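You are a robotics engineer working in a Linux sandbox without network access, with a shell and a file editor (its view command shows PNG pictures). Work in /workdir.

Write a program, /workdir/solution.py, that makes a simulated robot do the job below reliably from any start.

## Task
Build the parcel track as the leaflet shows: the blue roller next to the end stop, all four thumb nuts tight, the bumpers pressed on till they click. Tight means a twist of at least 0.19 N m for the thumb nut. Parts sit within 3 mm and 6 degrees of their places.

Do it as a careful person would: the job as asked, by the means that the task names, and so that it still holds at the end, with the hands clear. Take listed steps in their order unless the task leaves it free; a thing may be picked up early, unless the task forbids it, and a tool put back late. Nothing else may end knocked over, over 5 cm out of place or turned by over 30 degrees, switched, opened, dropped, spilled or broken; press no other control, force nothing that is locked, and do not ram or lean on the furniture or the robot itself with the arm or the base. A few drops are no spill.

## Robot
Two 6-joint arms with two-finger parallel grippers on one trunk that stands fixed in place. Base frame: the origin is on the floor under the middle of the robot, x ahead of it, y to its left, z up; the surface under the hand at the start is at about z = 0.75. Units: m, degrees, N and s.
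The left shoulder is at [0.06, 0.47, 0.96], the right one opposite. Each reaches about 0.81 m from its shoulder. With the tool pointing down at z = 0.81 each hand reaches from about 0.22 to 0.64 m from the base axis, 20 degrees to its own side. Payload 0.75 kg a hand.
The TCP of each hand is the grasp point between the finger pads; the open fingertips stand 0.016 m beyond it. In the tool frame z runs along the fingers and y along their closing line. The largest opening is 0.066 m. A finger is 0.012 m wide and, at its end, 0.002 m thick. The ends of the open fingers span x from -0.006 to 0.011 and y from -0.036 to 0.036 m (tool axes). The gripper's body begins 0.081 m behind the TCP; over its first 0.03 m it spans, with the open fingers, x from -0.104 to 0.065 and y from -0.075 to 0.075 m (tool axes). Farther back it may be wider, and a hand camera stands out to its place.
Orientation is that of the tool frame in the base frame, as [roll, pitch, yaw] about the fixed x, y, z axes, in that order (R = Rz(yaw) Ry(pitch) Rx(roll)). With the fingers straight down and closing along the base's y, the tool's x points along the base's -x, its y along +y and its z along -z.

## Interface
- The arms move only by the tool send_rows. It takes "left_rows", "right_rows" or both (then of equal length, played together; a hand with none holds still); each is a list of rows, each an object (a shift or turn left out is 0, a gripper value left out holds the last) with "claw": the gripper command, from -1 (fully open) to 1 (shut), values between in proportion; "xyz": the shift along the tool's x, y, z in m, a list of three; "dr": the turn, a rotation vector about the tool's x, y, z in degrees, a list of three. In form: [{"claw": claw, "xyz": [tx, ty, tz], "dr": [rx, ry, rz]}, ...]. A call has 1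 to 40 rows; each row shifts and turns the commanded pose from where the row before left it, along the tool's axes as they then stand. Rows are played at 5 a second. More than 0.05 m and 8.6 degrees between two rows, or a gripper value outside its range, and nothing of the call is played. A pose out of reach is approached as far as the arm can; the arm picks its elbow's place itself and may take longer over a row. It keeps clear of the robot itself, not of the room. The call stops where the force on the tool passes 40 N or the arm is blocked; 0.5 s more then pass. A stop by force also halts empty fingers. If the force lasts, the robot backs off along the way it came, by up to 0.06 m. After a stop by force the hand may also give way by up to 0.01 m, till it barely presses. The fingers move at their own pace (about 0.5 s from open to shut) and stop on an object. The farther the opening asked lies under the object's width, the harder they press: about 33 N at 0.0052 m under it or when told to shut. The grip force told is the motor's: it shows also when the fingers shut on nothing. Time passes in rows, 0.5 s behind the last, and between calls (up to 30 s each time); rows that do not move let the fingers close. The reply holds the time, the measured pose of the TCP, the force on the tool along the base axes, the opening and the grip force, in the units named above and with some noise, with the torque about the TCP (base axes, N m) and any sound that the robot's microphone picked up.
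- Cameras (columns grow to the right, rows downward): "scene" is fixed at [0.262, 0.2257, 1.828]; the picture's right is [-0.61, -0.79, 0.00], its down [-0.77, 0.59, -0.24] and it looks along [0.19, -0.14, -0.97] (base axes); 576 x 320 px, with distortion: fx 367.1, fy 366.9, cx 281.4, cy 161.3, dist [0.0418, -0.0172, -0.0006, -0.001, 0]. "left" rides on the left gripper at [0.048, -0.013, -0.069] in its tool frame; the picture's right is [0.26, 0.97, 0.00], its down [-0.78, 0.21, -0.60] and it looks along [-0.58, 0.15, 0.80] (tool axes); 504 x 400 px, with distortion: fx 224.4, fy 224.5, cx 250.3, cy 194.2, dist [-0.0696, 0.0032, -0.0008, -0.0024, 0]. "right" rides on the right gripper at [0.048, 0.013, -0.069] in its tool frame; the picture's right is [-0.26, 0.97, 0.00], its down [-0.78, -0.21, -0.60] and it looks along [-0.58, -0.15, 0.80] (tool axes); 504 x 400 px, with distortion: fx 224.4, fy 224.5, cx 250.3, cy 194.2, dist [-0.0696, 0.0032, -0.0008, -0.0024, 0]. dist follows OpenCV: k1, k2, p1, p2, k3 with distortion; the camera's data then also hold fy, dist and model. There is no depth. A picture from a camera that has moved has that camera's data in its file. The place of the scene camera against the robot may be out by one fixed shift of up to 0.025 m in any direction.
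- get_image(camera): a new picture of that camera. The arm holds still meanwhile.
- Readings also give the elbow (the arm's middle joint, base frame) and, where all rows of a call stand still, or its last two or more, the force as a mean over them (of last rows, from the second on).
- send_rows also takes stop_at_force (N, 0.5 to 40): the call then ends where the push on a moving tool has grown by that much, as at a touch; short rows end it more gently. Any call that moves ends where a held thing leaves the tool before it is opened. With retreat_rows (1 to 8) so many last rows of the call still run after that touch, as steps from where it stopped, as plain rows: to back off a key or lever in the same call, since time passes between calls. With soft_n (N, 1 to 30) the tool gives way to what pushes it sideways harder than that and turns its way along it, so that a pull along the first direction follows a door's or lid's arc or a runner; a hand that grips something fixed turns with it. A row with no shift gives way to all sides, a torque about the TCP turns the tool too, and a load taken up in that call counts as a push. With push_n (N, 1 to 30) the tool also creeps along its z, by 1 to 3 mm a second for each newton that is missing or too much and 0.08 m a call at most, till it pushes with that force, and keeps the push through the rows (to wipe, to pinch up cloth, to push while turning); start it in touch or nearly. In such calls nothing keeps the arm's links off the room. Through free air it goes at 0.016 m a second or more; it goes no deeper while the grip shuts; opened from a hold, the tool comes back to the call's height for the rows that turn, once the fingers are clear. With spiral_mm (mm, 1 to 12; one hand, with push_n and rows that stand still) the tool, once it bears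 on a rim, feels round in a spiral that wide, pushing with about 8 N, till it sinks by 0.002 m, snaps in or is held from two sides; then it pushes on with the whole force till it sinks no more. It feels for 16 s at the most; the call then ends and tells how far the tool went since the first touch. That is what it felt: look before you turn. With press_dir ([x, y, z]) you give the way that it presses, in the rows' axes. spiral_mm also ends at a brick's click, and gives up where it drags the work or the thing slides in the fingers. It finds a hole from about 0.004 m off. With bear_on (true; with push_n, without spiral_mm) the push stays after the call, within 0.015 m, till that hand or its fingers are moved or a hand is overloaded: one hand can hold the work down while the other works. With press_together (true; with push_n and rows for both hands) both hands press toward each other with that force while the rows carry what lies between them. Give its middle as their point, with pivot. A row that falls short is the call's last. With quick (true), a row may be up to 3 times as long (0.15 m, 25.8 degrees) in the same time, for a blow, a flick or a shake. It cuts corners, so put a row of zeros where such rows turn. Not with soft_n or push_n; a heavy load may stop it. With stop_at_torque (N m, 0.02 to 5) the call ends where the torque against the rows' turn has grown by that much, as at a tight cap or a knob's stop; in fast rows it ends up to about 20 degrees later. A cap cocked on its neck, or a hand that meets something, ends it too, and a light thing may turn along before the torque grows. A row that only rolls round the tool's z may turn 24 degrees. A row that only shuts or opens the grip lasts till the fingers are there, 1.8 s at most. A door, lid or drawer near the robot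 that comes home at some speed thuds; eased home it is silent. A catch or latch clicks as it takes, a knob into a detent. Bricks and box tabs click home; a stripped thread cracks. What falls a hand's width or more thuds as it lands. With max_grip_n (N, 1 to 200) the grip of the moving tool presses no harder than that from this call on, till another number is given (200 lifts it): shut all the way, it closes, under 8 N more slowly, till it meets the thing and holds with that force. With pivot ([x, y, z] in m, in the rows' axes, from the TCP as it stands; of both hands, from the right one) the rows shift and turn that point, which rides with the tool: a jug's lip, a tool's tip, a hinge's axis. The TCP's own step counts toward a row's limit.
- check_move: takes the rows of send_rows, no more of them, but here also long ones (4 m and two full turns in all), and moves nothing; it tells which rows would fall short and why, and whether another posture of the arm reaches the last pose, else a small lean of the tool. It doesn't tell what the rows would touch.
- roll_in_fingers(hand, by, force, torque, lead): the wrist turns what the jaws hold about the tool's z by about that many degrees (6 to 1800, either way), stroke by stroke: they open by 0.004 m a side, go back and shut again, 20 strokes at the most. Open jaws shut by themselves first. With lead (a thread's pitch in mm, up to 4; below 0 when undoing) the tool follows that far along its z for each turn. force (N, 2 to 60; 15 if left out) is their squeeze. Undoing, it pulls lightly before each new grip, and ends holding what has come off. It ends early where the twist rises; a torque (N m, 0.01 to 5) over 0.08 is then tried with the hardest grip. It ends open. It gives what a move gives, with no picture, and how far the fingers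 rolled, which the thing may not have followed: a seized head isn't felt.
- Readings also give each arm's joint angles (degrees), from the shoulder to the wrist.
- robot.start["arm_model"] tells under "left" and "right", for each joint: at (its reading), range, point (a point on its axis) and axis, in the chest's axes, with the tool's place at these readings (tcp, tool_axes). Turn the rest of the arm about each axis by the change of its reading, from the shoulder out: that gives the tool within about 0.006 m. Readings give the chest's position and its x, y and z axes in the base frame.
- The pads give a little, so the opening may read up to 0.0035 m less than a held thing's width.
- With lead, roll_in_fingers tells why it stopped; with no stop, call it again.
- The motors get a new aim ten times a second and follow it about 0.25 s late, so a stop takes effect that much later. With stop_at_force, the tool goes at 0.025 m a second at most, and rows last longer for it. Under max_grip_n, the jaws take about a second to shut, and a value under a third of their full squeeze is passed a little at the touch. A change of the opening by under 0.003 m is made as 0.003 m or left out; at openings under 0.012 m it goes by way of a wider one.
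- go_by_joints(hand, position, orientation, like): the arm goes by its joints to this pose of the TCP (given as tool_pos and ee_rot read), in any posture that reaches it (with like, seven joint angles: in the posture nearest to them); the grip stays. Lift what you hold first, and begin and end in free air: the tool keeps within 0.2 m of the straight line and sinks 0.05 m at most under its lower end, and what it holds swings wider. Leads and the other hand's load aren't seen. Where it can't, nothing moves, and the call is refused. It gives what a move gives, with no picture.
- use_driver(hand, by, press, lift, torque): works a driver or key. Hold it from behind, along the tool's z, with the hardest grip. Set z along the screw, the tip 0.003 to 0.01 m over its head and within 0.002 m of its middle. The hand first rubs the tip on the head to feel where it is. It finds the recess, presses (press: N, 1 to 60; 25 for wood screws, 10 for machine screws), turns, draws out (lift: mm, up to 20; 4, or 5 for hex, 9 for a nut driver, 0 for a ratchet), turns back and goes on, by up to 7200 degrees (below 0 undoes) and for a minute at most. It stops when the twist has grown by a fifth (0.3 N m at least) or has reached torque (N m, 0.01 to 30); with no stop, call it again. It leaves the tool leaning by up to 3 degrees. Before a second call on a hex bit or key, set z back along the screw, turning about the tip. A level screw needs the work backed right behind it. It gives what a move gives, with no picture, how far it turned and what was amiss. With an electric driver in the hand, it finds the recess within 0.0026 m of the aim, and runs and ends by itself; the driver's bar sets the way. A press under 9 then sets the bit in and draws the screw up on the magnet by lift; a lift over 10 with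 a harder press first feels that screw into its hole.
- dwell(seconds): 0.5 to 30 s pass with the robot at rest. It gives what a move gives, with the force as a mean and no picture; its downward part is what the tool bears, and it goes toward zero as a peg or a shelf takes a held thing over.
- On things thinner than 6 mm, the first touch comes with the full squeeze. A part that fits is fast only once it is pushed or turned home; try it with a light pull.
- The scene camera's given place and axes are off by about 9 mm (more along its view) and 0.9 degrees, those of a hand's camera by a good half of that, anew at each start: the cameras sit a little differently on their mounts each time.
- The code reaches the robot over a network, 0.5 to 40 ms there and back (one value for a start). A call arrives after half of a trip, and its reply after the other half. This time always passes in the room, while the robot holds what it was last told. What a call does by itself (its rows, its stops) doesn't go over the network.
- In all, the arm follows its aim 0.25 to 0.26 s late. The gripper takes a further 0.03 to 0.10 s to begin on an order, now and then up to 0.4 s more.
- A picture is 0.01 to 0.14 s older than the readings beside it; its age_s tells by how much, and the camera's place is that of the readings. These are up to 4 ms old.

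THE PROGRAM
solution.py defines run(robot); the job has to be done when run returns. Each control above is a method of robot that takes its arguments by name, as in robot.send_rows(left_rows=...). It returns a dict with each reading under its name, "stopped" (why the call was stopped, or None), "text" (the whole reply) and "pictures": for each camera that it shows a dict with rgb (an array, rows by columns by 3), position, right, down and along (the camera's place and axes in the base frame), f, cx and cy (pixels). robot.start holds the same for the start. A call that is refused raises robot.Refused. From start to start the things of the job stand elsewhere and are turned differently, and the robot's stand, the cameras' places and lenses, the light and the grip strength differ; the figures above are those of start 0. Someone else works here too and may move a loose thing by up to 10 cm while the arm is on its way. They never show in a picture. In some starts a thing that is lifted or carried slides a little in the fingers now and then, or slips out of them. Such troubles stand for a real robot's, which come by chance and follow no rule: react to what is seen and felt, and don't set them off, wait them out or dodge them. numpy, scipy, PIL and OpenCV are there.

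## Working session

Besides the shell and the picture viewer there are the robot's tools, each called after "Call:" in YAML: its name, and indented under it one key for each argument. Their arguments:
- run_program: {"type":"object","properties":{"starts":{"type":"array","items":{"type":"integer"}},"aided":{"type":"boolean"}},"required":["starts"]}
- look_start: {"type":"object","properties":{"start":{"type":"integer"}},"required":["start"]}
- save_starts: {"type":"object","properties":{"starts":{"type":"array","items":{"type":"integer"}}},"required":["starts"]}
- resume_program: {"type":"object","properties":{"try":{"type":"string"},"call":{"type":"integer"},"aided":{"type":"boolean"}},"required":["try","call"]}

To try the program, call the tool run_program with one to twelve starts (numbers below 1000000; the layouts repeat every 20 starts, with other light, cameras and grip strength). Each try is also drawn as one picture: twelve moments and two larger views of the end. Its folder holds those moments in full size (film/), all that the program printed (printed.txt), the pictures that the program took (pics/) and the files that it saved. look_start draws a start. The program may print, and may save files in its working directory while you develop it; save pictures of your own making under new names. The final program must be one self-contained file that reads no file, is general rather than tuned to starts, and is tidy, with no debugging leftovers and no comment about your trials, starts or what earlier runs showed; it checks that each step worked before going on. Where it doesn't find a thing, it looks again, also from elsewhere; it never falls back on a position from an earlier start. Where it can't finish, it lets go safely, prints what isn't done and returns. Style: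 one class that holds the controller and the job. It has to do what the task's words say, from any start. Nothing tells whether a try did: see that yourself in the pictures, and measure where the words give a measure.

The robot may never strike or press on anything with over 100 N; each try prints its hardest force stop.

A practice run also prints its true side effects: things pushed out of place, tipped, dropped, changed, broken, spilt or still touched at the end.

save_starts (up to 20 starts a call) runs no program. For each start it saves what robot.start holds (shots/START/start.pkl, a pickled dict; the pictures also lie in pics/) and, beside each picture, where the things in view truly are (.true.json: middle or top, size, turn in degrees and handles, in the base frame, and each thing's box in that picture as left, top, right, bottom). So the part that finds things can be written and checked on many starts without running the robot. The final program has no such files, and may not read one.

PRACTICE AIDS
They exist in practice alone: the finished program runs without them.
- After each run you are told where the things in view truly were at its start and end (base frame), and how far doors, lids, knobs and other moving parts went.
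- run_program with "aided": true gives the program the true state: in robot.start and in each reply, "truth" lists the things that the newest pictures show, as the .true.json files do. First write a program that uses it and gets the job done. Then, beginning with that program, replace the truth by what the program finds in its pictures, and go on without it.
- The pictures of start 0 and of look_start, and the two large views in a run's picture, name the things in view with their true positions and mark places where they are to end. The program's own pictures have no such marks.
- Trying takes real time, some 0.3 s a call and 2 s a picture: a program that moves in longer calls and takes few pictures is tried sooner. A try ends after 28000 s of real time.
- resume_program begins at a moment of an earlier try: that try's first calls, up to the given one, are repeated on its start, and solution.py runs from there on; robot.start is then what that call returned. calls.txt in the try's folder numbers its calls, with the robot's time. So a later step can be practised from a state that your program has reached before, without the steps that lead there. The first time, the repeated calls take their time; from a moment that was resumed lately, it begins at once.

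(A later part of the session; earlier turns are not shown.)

```bash
cd /workdir && cat src/e_core.py
```

```text
# ---------------------------------------------------------------- controller and job

# How far the joints' readings may be off for good, and how far besides from one posture to the next.
JOINT_DOUBT, SLACK = np.radians([(1.5, 1.5, 1.5, 3, 2, 3.5), (0.1, 0.15, 0.2, 0.35, 0.3, 0.35)])

# How long and round parts may move in the fingers, how a part may be off on the mat and in its seat,
# and by what share its size may differ from its model's.
SLIP, SLIDE = spread((5, 0.5, 4), (1, 8, 1)), spread((4, 0.5, 4), (0.5, 2, 0.5))
SHOVE, ASKEW, SIZE_DOUBT = spread((6, 6, 0.2), (0.2, 0.2, 5)), spread((3, 3, 7), 3), 0.02

# How well, in mm and degrees, the pose of a part that has just been found on the mat is known.
ON_MAT = (4.5, 4.5, 0.3), (0.3, 0.3, 4)

# The direction, in the tool's frame, in which a hand camera looks past the fingertips.
LINE_OF_SIGHT = unit((-0.3, 0, 1))

# The height map for keeping clear: its cell, the margins that are kept, and its extent.
CELL, MARGINS = 0.0015, (0.0015, 0.003, 0.006, 0.012)
MAP_CORNER, MAP_SHAPE = np.array([0.0, -0.75]), (680, 1000)


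class ParcelTrack:
    """Builds the parcel track.

    One Kalman filter holds the errors of both arms and of all cameras together with the poses of the frame and
    the parts; every picture is matched against the parts' edges and refines it. The arms are driven joint by
    joint with their friction allowed for. A step that fails raises RuntimeError."""

    def __init__(self, robot):
        self.robot, self.troubles = robot, (RuntimeError, ValueError, robot.Refused)
        self.bodies, self.cov = {}, np.zeros((0, 0))
        self.q, self.aim, self.command, self.opening, self.claw, self.mount = {}, {}, {}, {}, {}, {}
        self.bias = {hand: np.zeros((2, 6)) for hand in HANDS}
        self.held, self.adrift = dict.fromkeys(HANDS), dict.fromkeys(HANDS, False)
        self.heard, self.mirages, self.frame_seen = "", [], False
        self.read(robot.start)
        for hand in HANDS:
            given = make_view(robot.start["pictures"][hand])["given"]
            self.mount[hand] = inverse(self.reading(robot.start, hand)) @ given
            self.add(hand + " base", None, shoulder(hand), spread(2, 0.3))
            self.add(hand, hand + " base", None, np.diag(np.r_[JOINT_DOUBT, SLACK] ** 2), offset=np.zeros(12))
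            self.add(hand + " camera", hand, self.mount[hand], spread(4.5, 0.4))
            self.claw[hand] = -1.0
        self.add("scene camera", None, make_view(robot.start["pictures"]["scene"])["given"], spread(12, 0.8))
        self.add("frame", None, pose((0.55, 0, RAIL_TOP)), np.zeros((6, 6)), solids=frame_solids())
        self.add("bench", None, self.where("frame"), np.zeros((6, 6)), solids=bench_solids())

    # ------------------------------------------------------------ where things are

    def add(self, name, parent, T, cov, **more):
        span = slice(len(self.cov), len(self.cov) + len(cov))
        self.cov = block_diag(self.cov, cov)
        self.bodies[name] = dict(parent=parent, pose=T, span=span, **more)

    def put(self, name, parent, T, mm, degrees, axes=np.eye(3)):
        """Forget what was known of a part; it is now at T on parent, give or take so much along the axes."""
        body, P = self.bodies[name], self.where(parent)
        cov = spread(mm, degrees, P[:3, :3].T @ axes)
        spins = KINDS[body["kind"]]["spins"] if "kind" in body else None
        if spins is not None:
            axis = P[:3, :3].T @ T[:3, :3] @ spins
            keep = block_diag(np.eye(3), np.eye(3) - np.outer(axis, axis))
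            cov = keep @ cov @ keep
        self.cov[body["span"]] = self.cov[:, body["span"]] = 0
        self.cov[body["span"], body["span"]] = cov
        body.update(parent=parent, pose=inverse(P) @ T)

    def locate(self, name):
        """A body's pose in the room, and how the filter's errors move it."""
        if name is None:
            return np.eye(4), np.zeros((6, len(self.cov)))
        body = self.bodies[name]
        P, G = self.locate(body["parent"])
        local, own = body["pose"], np.eye(6)
        if name in HANDS:
            local, J = chain(self.q[name] + self.offset(name))
            own = np.hstack([J, J])
        T = P @ local
        G = lever(T[:3, 3] - P[:3, 3]) @ G
        G[:, body["span"]] += block_diag(P[:3, :3], P[:3, :3]) @ own
        return T, G

    def where(self, name):
        return self.locate(name)[0]

    def offset(self, hand):
        return self.bodies[hand]["offset"].reshape(2, 6).sum(0)

    def tool_at(self, hand, q):
        return self.bodies[hand + " base"]["pose"] @ chain(q + self.offset(hand))[0]

    def solve(self, hand, T):
        """The joint readings at which the tool truly is at T, or None."""
        q = joints_for(inverse(self.bodies[hand + " base"]["pose"]) @ T)
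        if q is not None:
            q = q - self.offset(hand)
            if (q > JOINT_RANGE[0]).all() and (q < JOINT_RANGE[1]).all():
                return q

    def reach(self, hand, T, slack=0.004):
        """The joint readings for T or, where that is just out of reach, for a pose a little nearer."""
        inward = unit((shoulder(hand)[:3, 3] - T[:3, 3] + WRIST * T[:3, 2]) * (1, 1, 0))
        for shift in np.linspace(0, slack, 26):
            q = self.solve(hand, pose(shift * inward) @ T)
            if q is not None:
                return q
        raise RuntimeError(f"the {hand} arm cannot reach there")

    def parts(self, *kinds):
        return [name for name, body in self.bodies.items()
                if body.get("kind") in (kinds or KINDS) and not body.get("lost")]

    def round(self, name):
        return KINDS[self.bodies[name]["kind"]]["spins"] is EZ

    def ends(self, name):
        """The two points of a part, in its own axes, at which it meets the frame."""
        return np.outer((-1, 1), EX) * min(STUD_Y, KINDS[self.bodies[name]["kind"]]["size"][0] / 2)

    def things(self, without=()):
        names = [name for name in ["frame"] + self.parts() if name not in without]
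        return [(self.bodies[name]["solids"], self.where(name)) for name in names]

    def gripper(self, hand):
        return finger(1, self.opening[hand]) + finger(-1, self.opening[hand]) + palm(hand)

    def jostle(self):
        """The frame stands loose, so that work on it may have moved it a little."""
        span = self.bodies["frame"]["span"]
        self.cov[span, span] += spread((0.4, 0.4, 0), (0, 0, 0.12))

    # ------------------------------------------------------------ seeing

    def picture(self, eye):
        """A new picture, with a mask over what the grippers hide."""
        view = make_view(self.robot.get_image(camera=eye)["pictures"][eye])
        if eye in HANDS:
            self.follow(eye, self.q[eye], view["given"] @ inverse(self.mount[eye]))
        view.update(name=eye + " camera", grippers=[(self.gripper(hand), self.where(hand)) for hand in HANDS])
        view["blind"] = view["robot"] = silhouette(view, self.where(view["name"]), view["grippers"], 4)
        return view

    def setting(self, view, name):
        """All else that may show around a body in a picture."""
        view["blind"] = view["robot"] * (self.bodies[name]["parent"] not in HANDS)
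        return self.things([name]) + [(self.bodies["bench"]["solids"], self.where("bench"))] + view["grippers"]

    def measure(self, view, name, least=0.4, doubt=None, solids=None, others=None):
        """Match a body's edges in a picture and let the filter learn from it; tells the share that matched.

        doubt is the covariance of a slip or shove, which is believed only where it explains more edges."""
        (camera, Gc), (T, Gt), body = self.locate(view["name"]), self.locate(name), self.bodies[name]
        H, span = Gt - lever(T[:3, 3] - camera[:3, 3]) @ Gc, body["span"]
        prior = H @ self.cov @ H.T + spread(0.15, 0.05)
        targets, others, shifted = [(solids or body["solids"], T)], others or self.setting(view, name), False
        fit = align(view, camera, targets, others, T[:3, 3], prior)
        if doubt is not None:
            wide = prior + H[:, span] @ doubt @ H[:, span].T
            rival = align(view, camera, targets, others, T[:3, 3], wide)
            shifted = rival["share"] > fit["share"] + 0.12 and rival["count"] > fit["count"] + 6
            fit, prior = (rival, wide) if shifted else (fit, prior)
        view["fit"] = fit
        view["shifted"] = shifted  # DEV
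        if fit["share"] < least or fit["count"] < 14:
            return 0.0
        if shifted:
            self.cov[span, span] += doubt
        ray = fit["middle"] - camera[:3, 3]
        self.learn(H, prior, fit, np.r_[ray, 0, 0, 0] * SIZE_DOUBT * ("kind" in body))
        return fit["share"]

    def learn(self, H, prior, fit, unsure):
        """Update the filter from a fit that may be off by some multiple of the twist unsure."""
        information, sureness = fit["information"], np.linalg.inv(prior)
        evidence = (sureness + information) @ fit["twist"]
        discount = np.eye(6) - np.outer(information @ unsure, unsure) / (1 + unsure @ information @ unsure)
        after = np.linalg.inv(sureness + discount @ information)
        gain = self.cov @ H.T @ sureness
        self.cov -= gain @ (prior - after) @ gain.T
        self.cov = (self.cov + self.cov.T) / 2
        change = gain @ after @ discount @ evidence
        for body in self.bodies.values():
            if "offset" in body:
                body["offset"] += change[body["span"]]
            else:
                body["pose"] = motion(change[body["span"]], body["pose"][:3, 3]) @ body["pose"]

    def trace(self, view, name):
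        """Look for a long part's ends all along its line, and take it to be there if they show clearly better."""
        body, camera, others = self.bodies[name], self.where(view["name"]), self.setting(view, name)
        best, first = (0.0, 0.0), view["fit"]
        for shift in np.arange(-9, 10) * 0.012:
            T = self.where(name) @ pose(shift * EX)
            fit = align(view, camera, [(body["solids"], T)], others, T[:3, 3], spread((5, 1, 1), 0.4, T[:3, :3]), 200)
            if (fit["share"] > max(0.45, first["share"] + 0.1) and fit["ends"] > max(0.35, first["ends"] + 0.2)
                    and fit["count"] > 1.1 * first["count"] + 4):
                best = max(best, (fit["share"] + fit["ends"], shift + fit["twist"][:3] @ T[:3, 0]))
        if abs(best[1]) > 0.004:
            body["pose"] = body["pose"] @ pose(best[1] * EX)
            self.cov[body["span"], body["span"]] += spread((5, 0, 0), 0, body["pose"][:3, :3])
            return self.measure(view, name)

    def look(self, eye, name, wary=True):
        """Take a picture and measure the frame and a part in it; tells how well the part matched."""
        view = self.picture(eye)
        self.measure(view, "frame")
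        self.frame_seen |= view["fit"]["share"] > 0.33
        doubt = SHOVE if name not in self.held.values() else SLIDE if self.round(name) else SLIP
        share = self.measure(view, name, doubt=doubt if wary else None)
        if wary and self.held[eye] != name and not self.round(name) and view["fit"]["ends"] < 0.4:
            share = self.trace(view, name) or share
            share = share if view["fit"]["ends"] > 0.2 else min(share, 0.45)
        return share

    # ------------------------------------------------------------ moving

    @staticmethod
    def reading(reply, hand):
        return pose(reply[hand + "_tool_pos"],
                    Rotation.from_euler("xyz", reply[hand + "_ee_rot"], degrees=True).as_matrix())

    def follow(self, hand, q, T):
        """Take over joint readings, sharpened by the finer reading T of the tool's pose."""
        tool, J = chain(q)
        weight = np.array([1 / 0.00012] * 3 + [1 / 0.0007] * 3)
        miss = difference(inverse(shoulder(hand)) @ T, tool)
        q = q + np.linalg.lstsq(np.vstack([J * weight[:, None], np.eye(6) / 0.0007]),
                                np.r_[miss * weight, np.zeros(6)], rcond=None)[0]
        if hand in self.bodies:
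            body = self.bodies[hand]
            slack = slice(body["span"].start + 6, body["span"].stop)
            fade = np.exp(-np.linalg.norm(q - self.q[hand]) / np.radians(40))
            body["offset"][6:] *= fade
            self.cov[slack] *= fade
            self.cov[:, slack] *= fade
            self.cov[slack, slack] += (1 - fade ** 2) * np.diag(SLACK ** 2)
        self.q[hand] = q

    def read(self, reply):
        for hand in HANDS:
            q = np.radians(np.delete(reply[hand + "_joint angles"], 2)) * SENSE[hand]
            self.follow(hand, q, self.reading(reply, hand))
            self.opening[hand] = reply[hand + "_opening"]
        self.last = reply
        self.heard += "".join(line for line in reply["text"].lower().splitlines() if "heard" in line)

    def band(self, hand, q):
        return friction_band(q) + self.bias[hand]

    def jump(self, hand, q):
        """Go by joints, which also tells anew what the arm is commanded to."""
        aim = q - self.band(hand, q).mean(0)
        T = shoulder(hand) @ chain(aim)[0]
        self.read(self.robot.go_by_joints(
            hand=hand, position=T[:3, 3].tolist(), like=np.insert(np.degrees(aim) * SENSE[hand], 2, 0).tolist(),
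            orientation=Rotation.from_matrix(T[:3, :3]).as_euler("xyz", degrees=True).tolist()))
        self.believe(hand, aim)
        self.adrift[hand] = False

    def believe(self, hand, aim):
        self.aim[hand], self.command[hand] = aim, chain(aim)[0]

    def send(self, hand, aims, claws=None, free=True):
        """Play joint commands as rows, one or more for each, rounded as the robot rounds them.

        Being stopped is a failure only where the way should have been free."""
        rows, aim, T = [], self.aim[hand], self.command[hand]
        for goal, claw in zip(aims, claws or [None] * len(aims)):
            goal = np.r_[goal[:2], max(goal[2], STRAIGHTEST), goal[3:]]
            whole = difference(chain(goal)[0], chain(aim)[0])
            n = int(max(np.linalg.norm(whole[:3]) / 0.044, np.linalg.norm(whole[3:]) / 0.14)) + 1
            self.claw[hand] = float(self.claw[hand] if claw is None else claw)
            for aim in np.linspace(aim, goal, n + 1)[1:]:
                step = inverse(T) @ chain(aim)[0] if np.abs(whole).max() > 1e-9 else np.eye(4)
                xyz, dr = np.round(step[:3, 3], 4), np.round(np.degrees(rotvec(step[:3, :3])), 2)
                T = T @ motion(np.r_[xyz, np.radians(dr)])
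                rows.append(dict(xyz=xyz.tolist(), dr=dr.tolist(), claw=self.claw[hand]))
        for first in range(0, len(rows), 40):
            self.read(self.robot.send_rows(**{hand + "_rows": rows[first:first + 40]}))
            self.adrift[hand] |= bool(self.last["stopped"]) or "out of reach" in self.last["text"]
            if self.last["stopped"]:
                self.believe(hand, self.q[hand])
                if free:
                    raise RuntimeError(f"the {hand} arm was stopped: {self.last['stopped']}")
                return
        self.aim[hand], self.command[hand] = aim, T

    def lead(self, hand, path, start=None, aim=None):
        """Commands that drag the joints along a path against their friction, and the way each moved last."""
        at = self.q[hand] if start is None else start
        aim, way, aims = self.aim[hand] if aim is None else aim, np.zeros(6), []
        for q in path:
            moves = np.abs(q - at) > DEAD_ZONE
            turned = np.where(moves, np.sign(q - at), way)
            low, high = self.band(hand, q)
            lag = np.where(turned > 0, low, high)
            ready = np.where(turned != way, at - lag, aim)
            if len(path) > 1 and not aims and np.abs(ready - aim).max() > 0.004:
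                aims.append(ready)
            at, way = np.where(moves, q, at), turned
            aim = np.where(way != 0, at - lag, aim)
            aims.append(aim)
        return aims, way

    def drive(self, hand, path, free=True, claw=None, pause=0):
        """Follow a path of joint readings, after so many rows' pause for the fingers. In free air, the miss tells
        the joints' friction or, once the robot has cut a command short, what the arm is commanded to."""
        aims, way = self.lead(hand, path)
        aims = [self.aim[hand]] * pause + aims + aims[-1:]
        self.send(hand, aims, [claw] * len(aims), free)
        miss = (self.q[hand] - path[-1]) * (way != 0)
        if free and self.adrift[hand]:
            self.believe(hand, self.aim[hand] + 0.8 * miss)
        elif free and np.degrees(path[-1][2]) > STRAIGHT + 22:
            self.bias[hand] += np.clip(miss, -0.009, 0.009) * np.where(way > 0, [[0.3], [0.12]], [[0.12], [0.3]])
            self.bias[hand] = np.clip(self.bias[hand], -0.015, 0.015)

    def line(self, hand, A, B, step):
        """Joint readings along the straight way from pose A to pose B."""
        twist = difference(B, A)
        n = int(max(np.linalg.norm(twist[:3]), 0.2 * np.linalg.norm(twist[3:])) / step) + 1
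        path = [self.solve(hand, motion(twist * s, A[:3, 3]) @ A) for s in np.arange(1, n) / n]
        return [q for q in path if q is not None] + [self.reach(hand, B)]

    def glide(self, hand, T, step=0.008, free=True, claw=None):
        self.drive(hand, self.line(hand, self.where(hand), T, step), free, claw)

    def miss(self, hand, T):
        """How far the fingers, or the ends of what they hold, are from where they would be with the tool at T."""
        points, name = 0.03 * np.array([EX, -EX, EY, -EY]), self.held[hand]
        if name:
            points = carry(self.bodies[name]["pose"], self.ends(name))
        return np.linalg.norm((carry(T, points) - carry(self.where(hand), points)) * (1, 1, 0.3), axis=1).max()

    def settle(self, hand, T, tolerance=0.0012, tries=5):
        """Correct the tool's pose till it is at T."""
        for _ in range(tries):
            if self.miss(hand, T) > tolerance:
                self.glide(hand, T, 0.005)

    def press(self, hand, newtons):
        """Bear down on what the hand is blocked by, and ease what it feels of a sideways push."""
        felt = np.r_[self.last[hand + "_contact_force"], self.last[hand + "_torque"]]
        excess = (felt - np.r_[newtons * EZ, 0, 0, 0]) * (0.6, 0.6, 1, 0.3, 0.3, 0.3)
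        aims = list(self.aim[hand] + np.outer((0.35, 0.7, 1, 1), chain(self.q[hand])[1].T @ excess / STIFFNESS))
        self.send(hand, aims, free=False)

    def relax(self, hand):
        """Stop bearing on anything, without moving."""
        self.send(hand, [self.q[hand] - self.band(hand, self.q[hand]).mean(0)] * 2, free=False)

    def comes_up(self, hand):
        """Whether the hand, with what it holds, follows a pull upward, or springs up as the pull is eased."""
        low = self.where(hand)
        for height in (0.005, 0.008, 0.011):
            self.glide(hand, raised(low, height), 0.003, free=False)
            if self.where(hand)[2, 3] > low[2, 3] + 0.0025:
                break
            if self.last[hand + "_contact_force"][2] < -9:
                self.relax(hand)
                return self.where(hand)[2, 3] > low[2, 3] + 0.003
        return True

    def jaws(self, hand, opening):
        self.send(hand, [self.aim[hand]] * 3, [claw_for(opening)] * 3)

    # ------------------------------------------------------------ keeping clear

    def relief(self, without=()):
        """Height maps of all that stands on the bench, grown by each of the margins."""
        without = [*without, *self.held.values()]
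        behind = MAP_CORNER[0] + CELL * np.arange(MAP_SHAPE[0]) - self.where("bench")[0, 3]
        profile = np.interp(behind, [0.121, 0.122, 0.151, 0.153, 0.175, 0.28], [0, 0.027, 0.027, 0.105, 0.105, 0.4])
        heights = np.repeat(MAT_TOP + profile[:, None], MAP_SHAPE[1], 1).astype(np.float32)
        for solids, T in self.things(without):
            for solid in solids:
                cells = (carry(T, solid["hull"])[:, :2] - MAP_CORNER) / CELL
                (i, j), (k, m) = np.clip([cells.min(0), cells.max(0) + 2], 0, MAP_SHAPE).astype(int)
                spots = np.moveaxis(np.mgrid[i:k, j:m], 0, -1).reshape(-1, 2) * CELL + MAP_CORNER
                eye = np.r_[T[:2, 3], 100.0]
                rays = np.c_[spots - eye[:2], np.full(len(spots), RAIL_TOP - 100)] / (100 - RAIL_TOP)
                tops = 100 - cast([([solid], T)], eye, rays)[0].reshape(k - i, m - j)
                heights[i:k, j:m] = np.maximum(heights[i:k, j:m], tops)
        return np.stack([cv2.dilate(heights, disc(round(margin / CELL))) + margin for margin in MARGINS], -1)

    @staticmethod
    def intrusion(relief, points):
        """How deep the points reach into each margin."""
        i, j = np.clip(np.round((points[:, :2] - MAP_CORNER) / CELL).astype(int), 0, np.subtract(MAP_SHAPE, 1)).T
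        return np.maximum(relief[i, j] - points[:, 2:], 0).max(0)

    @staticmethod
    def fingers_skin(opening):
        one = FINGER_SKIN + (0, opening / 2, 0)
        return np.vstack([one, one * (1, -1, 1)])

    def effort(self, hand, T, relief=None, opening=0.066):
        """How awkward a tool pose is: stretched arm, strained wrist, tight space. Infinite where it won't do."""
        q = self.solve(hand, T)
        if q is None:
            return np.inf
        bend, roll, pitch, twist = np.degrees(q[2:]) - (STRAIGHT, 0, 0, 0)
        if bend < 19.5 or pitch < 12 or abs(twist) > 160 or abs(roll) > 135:
            return np.inf
        cost = (max(0, 45 - bend) / 18) ** 2 + (max(0, 28 - bend) / 2.5) ** 2
        cost += (max(0, 40 - pitch) / 15) ** 2 + (twist / 140) ** 6 + (roll / 110) ** 4
        if T[0, 3] < TRUNK_FRONT + 0.16:
            points = carry(shoulder(hand) @ chain(q)[0], np.vstack([PALM_SKIN[hand], self.fingers_skin(opening)[::9]]))
            clearance = np.maximum(points[:, 0] - TRUNK_FRONT, points[:, 2] - TRUNK_TOP).min()
            cost += (max(0, 0.02 - clearance) / 0.008) ** 2 if clearance > -0.005 else np.inf
        if relief is not None:
            tips = self.intrusion(relief, carry(T, self.fingers_skin(opening)))
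            body = self.intrusion(relief, carry(T, PALM_SKIN[hand]))
            if tips[0] > 0.0005 or body[1] > 0:
                return np.inf
            cost += np.minimum(tips / 0.003, 1) @ (0, 2, 0.4, 0) + np.minimum(body / 0.005, 1) @ (0, 0, 3, 1)
        return cost

    def travel(self, hand, T, claw=None):
        """Take the tool to T over everything in between, with room for what it holds to slide a little."""
        goal, start, relief, name = self.reach(hand, T, 0.01), self.where(hand), self.relief(), self.held[hand]
        cloud = [self.fingers_skin(self.opening[hand])[::2], PALM_SKIN[hand]]
        if name:
            load = carry(self.bodies[name]["pose"], skin(self.bodies[name]["solids"], 0.005))
            cloud += [load, load + 0.008 * EZ]
        elif claw is not None:
            cloud.append(self.fingers_skin(0.033 * (1 - claw))[::2])
        cloud = np.vstack(cloud)

        def sweep(a, b):
            poses = [self.tool_at(hand, q) for q in np.linspace(a, b, 7)]
            size = sum(max(np.linalg.norm(d[:3]) / 0.03, np.linalg.norm(d[3:]) / 0.1)
                       for d in map(difference, poses[1:], poses))
            n = int(1.15 * size) + 2
            return [a + (b - a) * (s - np.sin(2 * np.pi * s) / 12) for s in np.arange(1, n + 1) / n]

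        for height in min(start[2, 3], T[2, 3]) + np.arange(0, 0.3, 0.012):
            first, second = (self.reach(hand, raised(A, max(0, height - A[2, 3])), 0.1) for A in (start, T))
            depth = np.array([self.intrusion(relief, carry(self.tool_at(hand, q), cloud))
                              for q in np.linspace(first, second, 2 * len(sweep(first, second)) + 1)])
            short = np.abs(second - first).max() < 0.12
            if not depth[:, 2 if short else 3].any():
                corners = [self.q[hand], first, second, goal]
                legs = [sweep(a, b) for a, b in zip(corners, corners[1:]) if np.abs(b - a).max() > 0.002]
                path = [q for leg in legs for q in leg + leg[-1:]] + [goal]
                return self.drive(hand, path, claw=claw)
        raise RuntimeError(f"the {hand} arm finds no free way")

    def home(self, hand):
        return pose((0.3, 0.56 * SIDE[hand], 0.95), turn(EZ, 15 * SIDE[hand]) @ DOWN)

    def at_home(self, hand):
        return np.linalg.norm(self.where(hand)[:3, 3] - self.home(hand)[:3, 3]) < 0.05

    def park(self, hand):
        if not self.at_home(hand):
            self.travel(hand, self.home(hand))
        if self.adrift[hand]:
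            self.jump(hand, self.solve(hand, self.home(hand)))
```

```bash
cd /workdir && sed -n 1,300p src/f_job.py
```

```text
    # ------------------------------------------------------------ finding things

    def find_fingers(self, hand):
        """Find out how the hand camera sits against the fingers."""
        for attempt, opening in enumerate((0.066, 0.04, 0.066, 0.05, 0.066, 0.04)):
            if attempt in (2, 4):
                self.jump(hand, self.solve(hand, self.home(hand) @ pose(rotation=turn(EY, -12 * attempt))))
            self.jaws(hand, opening)
            view = self.picture(hand)
            view["blind"] = 0 * view["robot"]
            backdrop = [([box((-9, 9), (-9, 9), (0.3, 0.4), "table", edges=False)], self.where(hand))]
            tips = [finger(side, self.opening[hand])[0] for side in (1, -1)]
            share = self.measure(view, hand, 0.75, solids=tips, others=backdrop)
            if share and attempt % 2:
                return self.jaws(hand, 0.066)
        raise RuntimeError(f"the {hand} camera does not show its fingers")

    def gaze(self, hand, target, distance, heading, pitch):
        """The tool pose from which the hand camera looks at a point past the fingertips."""
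        R = turn(EZ, heading) @ turn(EY, -pitch) @ DOWN
        return pose(target - R @ (self.mount[hand][:3, 3] + distance * LINE_OF_SIGHT), R)

    def find_frame(self):
        """Find the frame from above or, failing that, with a hand camera."""
        frame = self.bodies["frame"]
        for eye in ("scene", "scene", "left", "right"):
            if eye in HANDS:
                self.jump(eye, self.solve(eye, pose((0.36, 0.1 * SIDE[eye], 1.05), DOWN)))
            view = self.picture(eye)
            camera, region, found = self.where(view["name"]), ((0.35, 0.75), (-0.25, 0.25)), False
            turns = [turn(EZ, yaw) for yaw in range(-15, 16, 3)]
            for _, T in search(view, camera, frame["solids"], RAIL_TOP, region, turns, 0.004)[:3]:
                if not found:
                    self.put("frame", None, T, (15, 15, 0.2), (0.05, 0.05, 1.5))
                    if not self.parts():
                        self.bodies["bench"]["pose"] = T
                    found = self.measure(view, "frame", 0.4)
            if eye in HANDS:
                self.jump(eye, self.solve(eye, self.home(eye)))
            if found:
                return
        raise RuntimeError("the frame is nowhere to be seen")

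    def face(self, hand, target, distance, axis=EZ, without=(), dip=0.65):
        """Point the hand camera at something, across a level axis if one is given, from where the arm is at ease
        and clear of the other hand. Tells the pose taken, which differs from those without, or None."""
        relief, tool, gripper = self.relief(), self.where(other(hand)), self.gripper(other(hand))
        cloud, options = np.vstack([self.fingers_skin(0.066)[::6], PALM_SKIN[hand][::2]]), []
        for more, heading, pitch in itertools.product(np.arange(5) * 0.03, range(-120, 121, 12), range(0, 61, 10)):
            T = self.gaze(hand, target, distance + more, heading, pitch)
            ray = T[:3, :3] @ LINE_OF_SIGHT
            if SIDE[hand] * ray[1] < 0.2 and all(ray @ U[:3, :3] @ LINE_OF_SIGHT < 0.9 for U in without):
                cost = 30 * more + 9 * (ray[:2] @ axis[:2]) ** 2 + 25 * (ray[2] + dip) ** 2
                options.append((cost + self.effort(hand, T), T))
        for cost, T in sorted(options, key=rating):
            if np.isfinite(cost) and self.effort(hand, T, relief) < self.effort(hand, T) + 0.5:
                way = [self.tool_at(hand, q) for q in np.linspace(self.solve(hand, T), self.q[hand], 8)[:5]]
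                if all(gap(gripper, carry(inverse(raised(tool, height)) @ U, cloud)) > 0.03
                       for U in way for height in (0, -0.04, 0.02)):
                    self.travel(hand, T, claw=-1)
                    return T

    def missing(self, *kinds):
        """Those of the kinds of which some parts are unaccounted for."""
        return [kind for kind in kinds or KINDS if len(self.parts(kind)) < KINDS[kind]["count"]]

    def spot(self, view, region=MAT):
        """Enter the missing parts that show in a picture, within a region of the bench."""
        from_above, bench = view["name"] == "scene camera", self.where("bench")
        xs, ys = bench[:2, 3:] + np.clip(region, *np.add(MAT, (0.005, -0.005)).T[..., None])
        cuts = np.linspace(*ys, 5 if from_above else 3)
        strips = list(zip(cuts - 0.004, cuts[1:] + 0.004))
        for kind in self.missing():
            shape, camera, tries = KINDS[kind], self.where(view["name"]), 0
            view["blind"] = view["robot"] | silhouette(view, camera, self.things(), 1)
            hits = [hit for strip in strips for height, turns in postures(kind, not from_above)
                    for hit in search(view, camera, shape["solids"], MAT_TOP + height, (xs, strip), turns,
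                                      0.0025, bench, (0.08, 0.25, 1) if kind == "steel" else (1, 1, 1))]
            for score, T in sorted(hits, key=rating, reverse=True):
                if score < shape["score"] - 0.03 * (not from_above) or tries > 10 or not self.missing(kind):
                    break
                if (from_above and self.refuted(kind, T)) or self.taken(kind, T):
                    continue
                name, tries = self.enter(kind, T), tries + 1
                if kind != "steel" or not from_above:
                    least = 0.45 if from_above or kind == "steel" else 0.55
                    sure = self.measure(view, name, least)
                    self.bodies[name]["lost"] = not sure or self.taken(kind, self.where(name), name)

    def seek(self, *kinds, dip=0.92):
        """Look for missing parts all over the mat with the hand cameras."""
        for y, x in itertools.product((0.33, 0.11, -0.33, -0.11), (-0.17, 0.02)):
            if self.missing(*kinds):
                hand, target = HANDS[y < 0], carry(self.where("bench"), (x, y, MAT_TOP - RAIL_TOP))
                self.park(other(hand))
                if self.face(hand, target, 0.26, dip=dip) is not None:
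                    view = self.picture(hand)
                    self.measure(view, "frame")
                    self.spot(view, np.add.outer((x, y), (-0.14, 0.14)))

    def survey(self):
        """Find the frame and the parts on the mat anew, from above; what doesn't show stays where it was last seen."""
        for hand in HANDS:
            self.park(hand)
        known = []
        for name in self.loose():
            if self.bodies[name]["parent"] is None:
                known.append((self.bodies[name]["kind"], self.where(name)))
                self.bodies[name]["lost"] = True
        view = self.picture("scene")
        if not self.measure(view, "frame", 0.3, SHOVE):
            self.find_frame()
        self.spot(view)
        for kind, T in known:
            if self.missing(kind) and not self.taken(kind, T):
                self.enter(kind, T)

    def taken(self, kind, T, itself=None):
        """Whether a part at T would lie where something else is known to be."""
        spine = carry(T, np.outer(np.linspace(-0.4, 0.4, 9), EX) * KINDS[kind]["size"][0])
        for name in ["frame"] + [name for name in self.parts() if name != itself]:
            size = (0.168, 0.4) if name == "frame" else KINDS[self.bodies[name]["kind"]]["size"][:2]
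            offsets = carry(inverse(level(self.where(name), "frame")), spine)[:, :2]
            if (np.abs(offsets) < np.array(size) / 2 + 0.006).all(1).any():
                return True
        return False

    def enter(self, kind, T):
        name = next((name for name, body in self.bodies.items() if body.get("kind") == kind and body["lost"]),
                    f"{kind} {len(self.parts(kind)) + 1}")
        if name not in self.bodies:
            self.add(name, None, T, np.zeros((6, 6)), kind=kind, solids=KINDS[kind]["solids"], turned=0, running=None)
        self.bodies[name].update(lost=False, fitted=False)
        self.put(name, None, T, *ON_MAT)
        return name

    def learn_arm(self, hand):
        """Look at the frame from several sides, which tells the arm's errors."""
        F, side, seen = self.where("frame"), SIDE[hand], 0
        for x, y, distance, heading, pitch in ((-0.03, 0.03, 0.3, -15, 10), (-0.04, 0.08, 0.2, -55, 5),
                                               (-0.02, 0.1, 0.18, 10, 35), (-0.04, 0.02, 0.17, -45, 40),
                                               (-0.06, 0.13, 0.16, -95, 25)):
            T = self.gaze(hand, carry(F, (x, side * y, 0)), distance, side * heading, pitch)
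            while self.effort(hand, T) > 3 and T[0, 3] > 0.2:
                T = pose((-0.015, 0.008 * side, 0)) @ T
            if self.solve(hand, T) is not None:
                self.travel(hand, T)
                view = self.picture(hand)
                seen += bool(self.measure(view, "frame", 0.45))
        if seen < 2:
            raise RuntimeError(f"the {hand} camera cannot make out the frame")

    def prepare(self):
        for hand in HANDS:
            self.jump(hand, self.solve(hand, self.home(hand)))
        for hand in HANDS:
            self.find_fingers(hand)
        self.find_frame()
        for hand in HANDS[::-1]:
            self.learn_arm(hand)
            self.park(hand)
        self.bodies["bench"]["pose"] = self.where("frame")
        self.spot(self.picture("scene"))
        self.seek()

    # ------------------------------------------------------------ picking and placing

    def grasps(self, kind, passing=False, roll=0):
        """Grasps to choose from, the easiest first; for passing a part on, only such as leave room on it."""
        offsets = dict(stop=(0, 0.025, 0.05), guide=(0, 0.025, 0.045, 0.065), nut=(0,), bumper=(0,)).get(
            kind, (0, 0.012, 0.024, 0.036))
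        rises = dict(steel=(0, 0.003), blue=(0, 0.003), nut=(0, 0.003, 0.006)).get(kind, (0,))
        leans = [*range(0, 45, 5), *np.arange(45, 59, 2.5)] if KINDS[kind]["spins"] is EZ else range(0, 51, 10)
        leans = leans[:-1] if kind == "stop" else leans
        options = [((lean / 35) ** 2 + (offset / 0.03) ** 2 + rise / 0.003,
                    raised(grasp(kind, lean, -offset - (kind == "nut") * rise / 3, r), rise))
                   for lean in leans for offset in offsets for rise in rises for r in {roll, -roll}
                   if not passing or (lean >= 20 and offset >= offsets[2])]
        return sorted(options, key=rating)

    def room(self, kind, G=np.eye(4)):
        """The opening with which the fingers come to a part and leave it."""
        return self.width(kind, G) + (0.008 if KINDS[kind]["spins"] is EX else 0.011)

    @staticmethod
    def width(kind, G):
        """How wide a part is between the fingers of a grasp."""
        size = KINDS[kind]["size"]
        return size[1] * abs(G[1, 1]) + size[2] * abs(G[2, 1]) if kind == "guide" else size[1]

    def stance(self, hand, kind, T, G, relief):
        """The least awkward way for a hand with grasp G to have a part at T: its effort, and the part's pose."""
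        options, opening = [], self.room(kind, G)
        for S in variants(kind):
            cost = self.effort(hand, T @ S @ G, None, opening) + (np.arccos(np.clip(S[2, 2], -1, 1)) / 0.4) ** 2
            if np.isfinite(cost) and self.solve(hand, T @ S @ raised(G, 0.035)) is not None:
                options.append((cost, T @ S))
        best = (np.inf, None)
        for cost, U in sorted(options, key=rating):
            if cost < best[0]:
                cost += self.effort(hand, U @ G, relief, opening) - self.effort(hand, U @ G, None, opening)
                best = min(best, (cost, U), key=rating)
        return best

    def plan(self, hand, name, places, **which):
        """The best grasp for having a part at all of these places: its effort, itself, and the part's first pose."""
        kind, relief, best = self.bodies[name]["kind"], self.relief([name]), (np.inf, None, None)
        for cost, G in self.grasps(kind, **which):
            for T in places[::-1]:
                if cost < best[0]:
                    more, U = self.stance(hand, kind, T, G, relief)
                    cost += more
            if cost < best[0]:
                best = (cost, G, U)
        return best

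    def lying(self, name):
        """The pose from which a loose part is picked up; only a guide is ever taken to lie aslant or on its side."""
        kind = self.bodies[name]["kind"]
        return self.where(name) if kind == "guide" else level(self.where(name), kind)

    def axis(self, name):
        """The direction of a long part's length, or of a round part's bore."""
        return self.where(name)[:3, 2 if KINDS[self.bodies[name]["kind"]]["spins"] is EZ else 0]

    def holds(self, hand, name):
        width = self.width(self.bodies[name]["kind"], inverse(self.where(name)) @ self.where(hand))
        return width - 0.0045 < self.opening[hand] < width + 0.003

    def grip(self, hand, name, G, back):
        """From a look at a part, close in on it along back and, unless a finger lands on something, take it."""
        opening = self.room(self.bodies[name]["kind"], G)
        self.glide(hand, self.where(name) @ pose(0.022 * back) @ G, claw=claw_for(opening))
        self.settle(hand, self.where(name) @ pose(0.022 * back) @ G, 0.0015)
        self.glide(hand, self.where(name) @ G, 0.005)
        short = difference(inverse(self.where(name)) @ self.where(hand), G)[:3] @ back
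        if short < 0.005 or np.abs(self.last[hand + "_contact_force"][2]) < 9:
            self.settle(hand, self.where(name) @ G, 0.0012, 3)
            self.jaws(hand, 0)
            if self.holds(hand, name):
                return
            if self.opening[hand] < 0.002 and self.bodies[name]["parent"] is None:
                self.mirages.append((self.bodies[name]["kind"], self.where(name)[:3, 3]))
            self.jaws(hand, opening)
        self.glide(hand, self.where(name) @ pose(0.035 * back) @ G)
        raise RuntimeError(f"the grip on {name} failed")

    def seize(self, hand, name, G, U):
        """Go to a part that is at U, look at it and shut the fingers on it. A poor match is not believed: the
        part is then looked at from the side."""
        body, poses, up = self.bodies[name], [], U[2, :3] if self.round(name) else unit(-G[:3, 2] * (0, 1, 1))
        body["pose"], hover = inverse(self.where(body["parent"])) @ U, pose(0.035 * up) @ G
        self.travel(hand, U @ hover, claw=-1)
        seen = self.look(hand, name)
        while seen < 0.5 and len(poses) < 2:
            T = self.face(hand, self.where(name)[:3, 3], 0.16, self.axis(name), poses)
            if T is None:
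                break
            if not poses and body["parent"] is None:
                self.put(name, None, self.where(name), *ON_MAT)
            poses.append(T)
            seen = max(seen, self.look(hand, name))
        if not seen:
            self.refute(name)
        if self.miss(hand, self.where(name) @ hover) > 0.012:
            self.travel(hand, self.where(name) @ hover)
            self.look(hand, name, wary=not poses)
        self.grip(hand, name, G, up)

    def pick(self, hand, name, G, U):
        if self.bodies[name]["parent"] is None:
            self.bodies[name]["rest"] = U
        self.seize(hand, name, G, U)
        self.attach(hand, name)
        self.glide(hand, raised(self.where(hand), 0.03))

    def meeting(self, giver, name, grip, G):
        """Where a long part can pass from grasp grip to the other hand's grasp G: the effort, the part's pose,
        and the turn between the two hands' ideas of its axes."""
        kind, relief, best = self.bodies[name]["kind"], self.relief([name]), (np.inf, None, None)
        facing = turn(EZ, 180 * (G[0, 3] * grip[0, 3] > 0))
        cloud = np.vstack([self.fingers_skin(0.066), self.fingers_skin(self.room(kind, G)), PALM_SKIN[other(giver)]])
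        gripper = finger(1, self.width(kind, grip)) + finger(-1, self.width(kind, grip)) + palm(giver)
        spins = []
        for spin in range(-80, 81, 10) if KINDS[kind]["spins"] is EX else [0]:
            S = pose(rotation=facing @ turn(EX, spin))
            clearance = min(gap(gripper, carry(inverse(grip) @ S @ G @ pose((0, 0, -back)), cloud))
                            for back in (0, 0.02, 0.04))
            spins += [(max(0, 0.025 - clearance) / 0.005, S)] * int(clearance > 0.008)
        surface = skin(KINDS[kind]["solids"], 0.008)
        for yaw, y, height, x, roll in itertools.product((0, -20, 20), (0, -0.07, 0.07), (0.05, 0.07, 0.09),
                                                         (0.13, 0.17, 0.22), range(-50, 51, 10)):
            R = turn(EZ, yaw + 90 * SIDE[giver] * np.sign(grip[0, 3])) @ turn(EX, roll)
            H = pose((self.where("frame")[0, 3] - x, y, MAT_TOP + height), R)
            base = 15 * height + abs(yaw) / 30 + abs(y) * 7 + 3 * (H @ grip)[2, 1] ** 2
            if base < best[0] and not self.intrusion(relief, carry(H, surface)).any():
                base += self.effort(giver, H @ grip, relief, 0.05)
                for cost, S in spins:
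                    cost += base + 3 * (H @ S @ G)[2, 1] ** 2
                    if cost < best[0]:
```

```bash
cd /workdir && sed -n 300,525p src/f_job.py
```

```text
                    if cost < best[0]:
                        best = min(best, (cost + self.effort(other(giver), H @ S @ G, relief, 0.05), H, S),
                                   key=rating)
        return best

    def hand_over(self, giver, taker, name, G):
        """Pass a long part from hand to hand, low over the mat; G is the taker's grasp."""
        body = self.bodies[name]
        grip = inverse(body["pose"])
        cost, H, S = self.meeting(giver, name, grip, G)
        if H is None:
            raise RuntimeError(f"the hands cannot meet to pass {name} on")
        self.travel(giver, H @ grip)
        self.look(giver, name)
        body["pose"] = body["pose"] @ S
        hover = self.where(name) @ G @ pose((0, 0, -0.04))
        self.travel(taker, pose((0, 0.07 * SIDE[taker], 0)) @ hover, claw=-1)
        self.glide(taker, hover, 0.015)
        if not self.look(taker, name):
            self.glide(taker, pose((0, 0.07 * SIDE[taker], 0)) @ hover, 0.015)
            raise RuntimeError(f"{name} does not show in the other hand")
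        self.grip(taker, name, G, -G[:3, 2])
        self.jaws(giver, self.opening[giver] + 0.018)
        self.held[giver] = None
        self.attach(taker, name)
        self.glide(giver, self.where(giver) @ pose((0, 0, -0.035)))
        self.glide(giver, pose((0, 0.07 * SIDE[giver], 0.01)) @ self.where(giver), 0.02)
        self.park(giver)

    def fetch(self, name, goal, hands=HANDS):
        """Get a part into a hand that can bring it to the goal, and tell which that is."""
        kind, here = self.bodies[name]["kind"], self.lying(name)
        direct = {hand: self.plan(hand, name, [here, goal]) for hand in hands}
        hand = min(hands, key=lambda h: direct[h][0])
        ways = [(direct[hand][0], hand, None)]
        if direct[hand][0] > 4 and KINDS[kind]["spins"] is not EZ:
            for giver, taker in (HANDS, HANDS[::-1]):
                first = self.plan(giver, name, [here], passing=True, roll=90 * (abs(here[2, 2]) < 0.7))
                for roll in (0, 43) if kind == "guide" and first[1] is not None else (0,):
                    second = self.plan(taker, name, [goal], passing=True, roll=roll)
                    cost = first[0] / 2 + second[0] + roll / 15
                    if cost < min(ways, key=rating)[0]:
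                        cost += self.meeting(giver, name, first[1], second[1])[0] / 3
                        ways.append((cost, taker, (giver, first, second)))
        cost, hand, passing = min(ways, key=rating)
        if not np.isfinite(cost):
            self.rake(name)
        picker, first = passing[:2] if passing else (hand, direct[hand])
        self.park(other(picker))
        self.pick(picker, name, *first[1:])
        if passing:
            self.hand_over(picker, hand, name, passing[2][1])
        return hand

    def attach(self, hand, name):
        """The fingers have shut on a part, which centres it and squares it to them."""
        tool = self.where(hand)
        local = inverse(tool) @ self.where(name)
        along = self.axis(name) @ tool[:3, :3]
        square = Rotation.align_vectors([along * (1, 0, 1)], [along])[0].as_matrix()
        local = pose(local[:3, 3] * (1, 0, 1), square @ local[:3, :3])
        self.put(name, hand, tool @ local, (1.2, 0.4, 1.2), (0.8, 2, 0.8), tool[:3, :3])
        self.held[hand] = name

    def release(self, hand, name, parent, T):
        """Let go of a part that is to come to rest at T, and draw back."""
        kind, G = self.bodies[name]["kind"], inverse(self.bodies[name]["pose"])
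        up = unit(np.cross(self.where(name)[:3, 0], self.where(hand)[:3, 1])) if KINDS[kind]["spins"] is not EZ else EZ
        self.relax(hand)
        self.jaws(hand, self.room(kind, G))
        self.held[hand] = None
        self.put(name, parent, T, 1.5, 1.2)
        self.glide(hand, pose(0.035 * up * np.sign(up[2])) @ self.where(hand), 0.006)

    def line_up(self, hand, name, seat, entry, U=None):
        """Bring a held part just over its seat; returns the tool's pose for a shift of the part from that seat.

        The other hand's camera comes to watch a long part from the side."""
        body = self.bodies[name]
        for relief in (self.relief(), self.relief() - 0.004, None):
            if U is None:
                U = self.stance(hand, body["kind"], self.where("frame") @ seat, inverse(body["pose"]), relief)[1]
        if U is None:
            raise RuntimeError(f"the {hand} hand cannot bring {name} to its place")
        turned = inverse(self.where("frame")) @ U

        def over(height, aside=(0, 0)):
            return self.where("frame") @ pose((*aside, height)) @ turned @ inverse(body["pose"])

        self.travel(hand, over(entry + 0.016))
        if KINDS[body["kind"]]["spins"] is not EZ:
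            self.face(other(hand), self.landmark(other(hand), name, seat), 0.17, self.axis(name))
        self.frame_seen = False
        for attempt in range(3):
            self.watch(hand, name)
            if self.miss(hand, over(entry + 0.006)) < 0.002:
                break
            if not attempt:
                self.settle(hand, over(entry + 0.013), 0.003, 1)
            self.glide(hand, over(entry + 0.006), 0.005)
            self.settle(hand, over(entry + 0.006))
        if not self.frame_seen:
            raise RuntimeError("the frame is not where it was")
        return over

    def landmark(self, hand, name, seat):
        """The point to look at when a part goes into its seat: its middle or, of a guide, the hand's own end."""
        own_end = SIDE[hand] * STUD_Y * (self.bodies[name]["kind"] == "guide")
        return carry(self.where("frame"), seat[:3, 3] + (0, own_end, 0.01))

    def watch(self, hand, name, touched=False):
        """Look how a held part sits in the fingers and over the frame; a touch may have turned it in them."""
        if not self.holds(hand, name):
            raise RuntimeError(f"{name} has slipped out of the {hand} hand")
        body, attended = self.bodies[name], not self.at_home(other(hand))
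        if touched or attended:
            swing = lever(body["pose"][:3, 3] - (0, 0, 0.011))
            play = spread((1, 0, 0.7) if attended else (0.3, 0, 0.3), (0, 2 if touched else 1, 0))
            self.cov[body["span"], body["span"]] += swing @ play @ swing.T
        from_aside = attended and self.look(other(hand), name)
        self.look(hand, name, wary=not from_aside)

    def ends_over(self, name, seat):
        """Where a part's two ends are from the middle of its seat, in the frame's axes."""
        return carry(inverse(self.where("frame")) @ self.where(name), self.ends(name)) - seat[:3, 3]

    def height_over(self, name, seat):
        return self.ends_over(name, seat)[:, 2].max()

    def lower(self, hand, name, seat, over, height, aside):
        """Whether a held part goes down to a height over its seat."""
        self.glide(hand, over(height - 0.0045, aside), 0.004, free=False)
        self.watch(hand, name, touched=True)
        return self.height_over(name, seat) < height

    def thread(self, hand, name, seat, entry, heights):
        """Lower a held part into its seat by stages. Where it lands on the rim, lift it and try a little aside;
        a part that spans the rails also gives way to the rail on which one end has caught."""
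        over, shift = self.line_up(hand, name, seat, entry), 0.0
        body = self.bodies[name]
        spans, lie = body["kind"] in ("steel", "blue", "stop"), self.axis(name) @ self.where(hand)[:3, :3]
        for attempt in range(14):
            aside = beside(attempt) * (0.3 if spans else 1, 1) + (shift, 0)
            self.settle(hand, over(entry + 0.004, aside), 0.001)
            if all(self.lower(hand, name, seat, over, height, aside * (height == heights[0])) for height in heights):
                return
            low, high = sorted(self.ends_over(name, seat), key=lambda end: end[2])
            if spans and high[2] > low[2] + 0.003:
                shift = np.clip(shift - 0.0011 * np.sign(high[0]), -0.003, 0.003)
            self.glide(hand, raised(self.where(hand), entry + 0.004 - (low[2] + high[2]) / 2), 0.005, free=False)
            if self.axis(name) @ self.where(hand)[:3, :3] @ lie < np.cos(np.radians(20)):
                raise RuntimeError(f"{name} has turned in the fingers")
            self.glide(hand, over(entry + 0.008), 0.005)
            self.watch(hand, name, touched=True)
        raise RuntimeError(f"{name} does not go into its place")

    def sits(self, name, seat):
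        """Whether both ends of a part are at their places in a seat."""
        ends = carry(inverse(seat) @ inverse(self.where("frame")) @ self.where(name), self.ends(name))
        if KINDS[self.bodies[name]["kind"]]["spins"] is EZ:
            return np.linalg.norm(ends.mean(0)) < 0.004
        return (np.abs(np.abs(ends) - np.abs(self.ends(name))) < (0.004, 0.003, 0.0027)).all()

    def confirm(self, hand, name, seat):
        """See that a part sits in its seat, if need be from other sides too."""
        poses, seated = [], self.where("frame") @ seat
        for attempt in range(3):
            if attempt:
                self.park(other(hand))
                T = self.face(hand, self.landmark(hand, name, seat), 0.15, self.axis(name), poses)
                poses += [] if T is None else [T]
            view = self.picture(hand if self.at_home(other(hand)) else other(hand))
            self.measure(view, "frame")
            self.put(name, "frame", self.where("frame") @ seat, 1.0, 0.6)
            if self.measure(view, name, 0.4, ASKEW):
                seated = self.where(name)
                if self.sits(name, seat):
                    self.put(name, "frame", self.where("frame") @ seat, 1.0, 0.6)
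                    self.bodies[name]["fitted"] = True
                    return
        self.put(name, "frame", seated, 3, 2)
        raise RuntimeError(f"{name} does not sit in its place")

    def free_spots(self, name, relief):
        """Where a part can be laid down: where it came from or, but for the end stop, on the mat before the frame."""
        body = self.bodies[name]
        shape, spots = KINDS[body["kind"]], [body["rest"]] if "rest" in body else []
        if body["kind"] == "stop":
            return spots
        half = shape["size"][2] / 2
        footprint = skin(shape["solids"], 0.005) * (1, 1, 0) + (0, 0, 0.0125 - half)
        spots += [self.where("bench") @ pose((x, y, MAT_TOP - RAIL_TOP + half), turn(EZ, 90))
                  for x in np.arange(-0.131, -0.22, -0.021) for y in np.arange(-0.24, 0.25, 0.04)]
        return [T for T in spots if not self.intrusion(relief, carry(T, footprint)).any()]

    def set_down(self, hand, name, next_grasp=None, spots=None):
        """Lay a held part on a free spot, which suits the (hand, grasp) that is to take it next. Where its grasp
        won't do for that, it falls the last millimetres, or lands on one end and swings level in the fingers."""
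        body, relief, best = self.bodies[name], self.relief(), (np.inf, None, None)
        kind, spots = body["kind"], spots or self.free_spots(name, relief)
        tilts = [] if self.round(name) else [(0.002, tilt) for tilt in (-12, 12, -24, 24, -36, 36)]
        for drop, tilt in [(0, 0), (0.006, 0), *tilts, (0.012, 0), (0.02, 0)]:
            swing = motion(np.r_[0, 0, 0, np.radians(tilt) * EY], (0, 0, 0.011))
            for T in spots:
                cost, U = self.stance(hand, kind, raised(T, drop), inverse(body["pose"]) @ swing, relief)
                if next_grasp and cost < best[0]:
                    cost += min(99, self.stance(next_grasp[0], kind, T, next_grasp[1], relief)[0])
                best = min(best, (cost, U, T), key=rating)
            if best[1] is not None:
                break
        _, U, T = best
        if U is None:
            raise RuntimeError(f"there is no room to put {name} down")
        above = 0.03 + 0.7 * KINDS[kind]["size"][0] * np.sin(np.radians(abs(tilt)))
        self.travel(hand, raised(U, above) @ inverse(body["pose"]) @ swing)
        for attempt in range(8):
            self.watch(hand, name, touched=bool(attempt))
            low = pose((*3 * beside(attempt), -0.002)) @ U @ inverse(body["pose"]) @ swing
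            self.settle(hand, raised(low, above), 0.002, 2)
            self.glide(hand, low, 0.004, free=False)
            if self.where(hand)[2, 3] < low[2, 3] + 0.007 or tilt or attempt == 7:
                break
            self.glide(hand, raised(low, above), 0.006)
        body["pose"] = inverse(swing) @ body["pose"]
        self.release(hand, name, None, pose(np.r_[self.where(name)[:2, 3], T[2, 3]], U[:3, :3]))
        self.look(hand, name)
```

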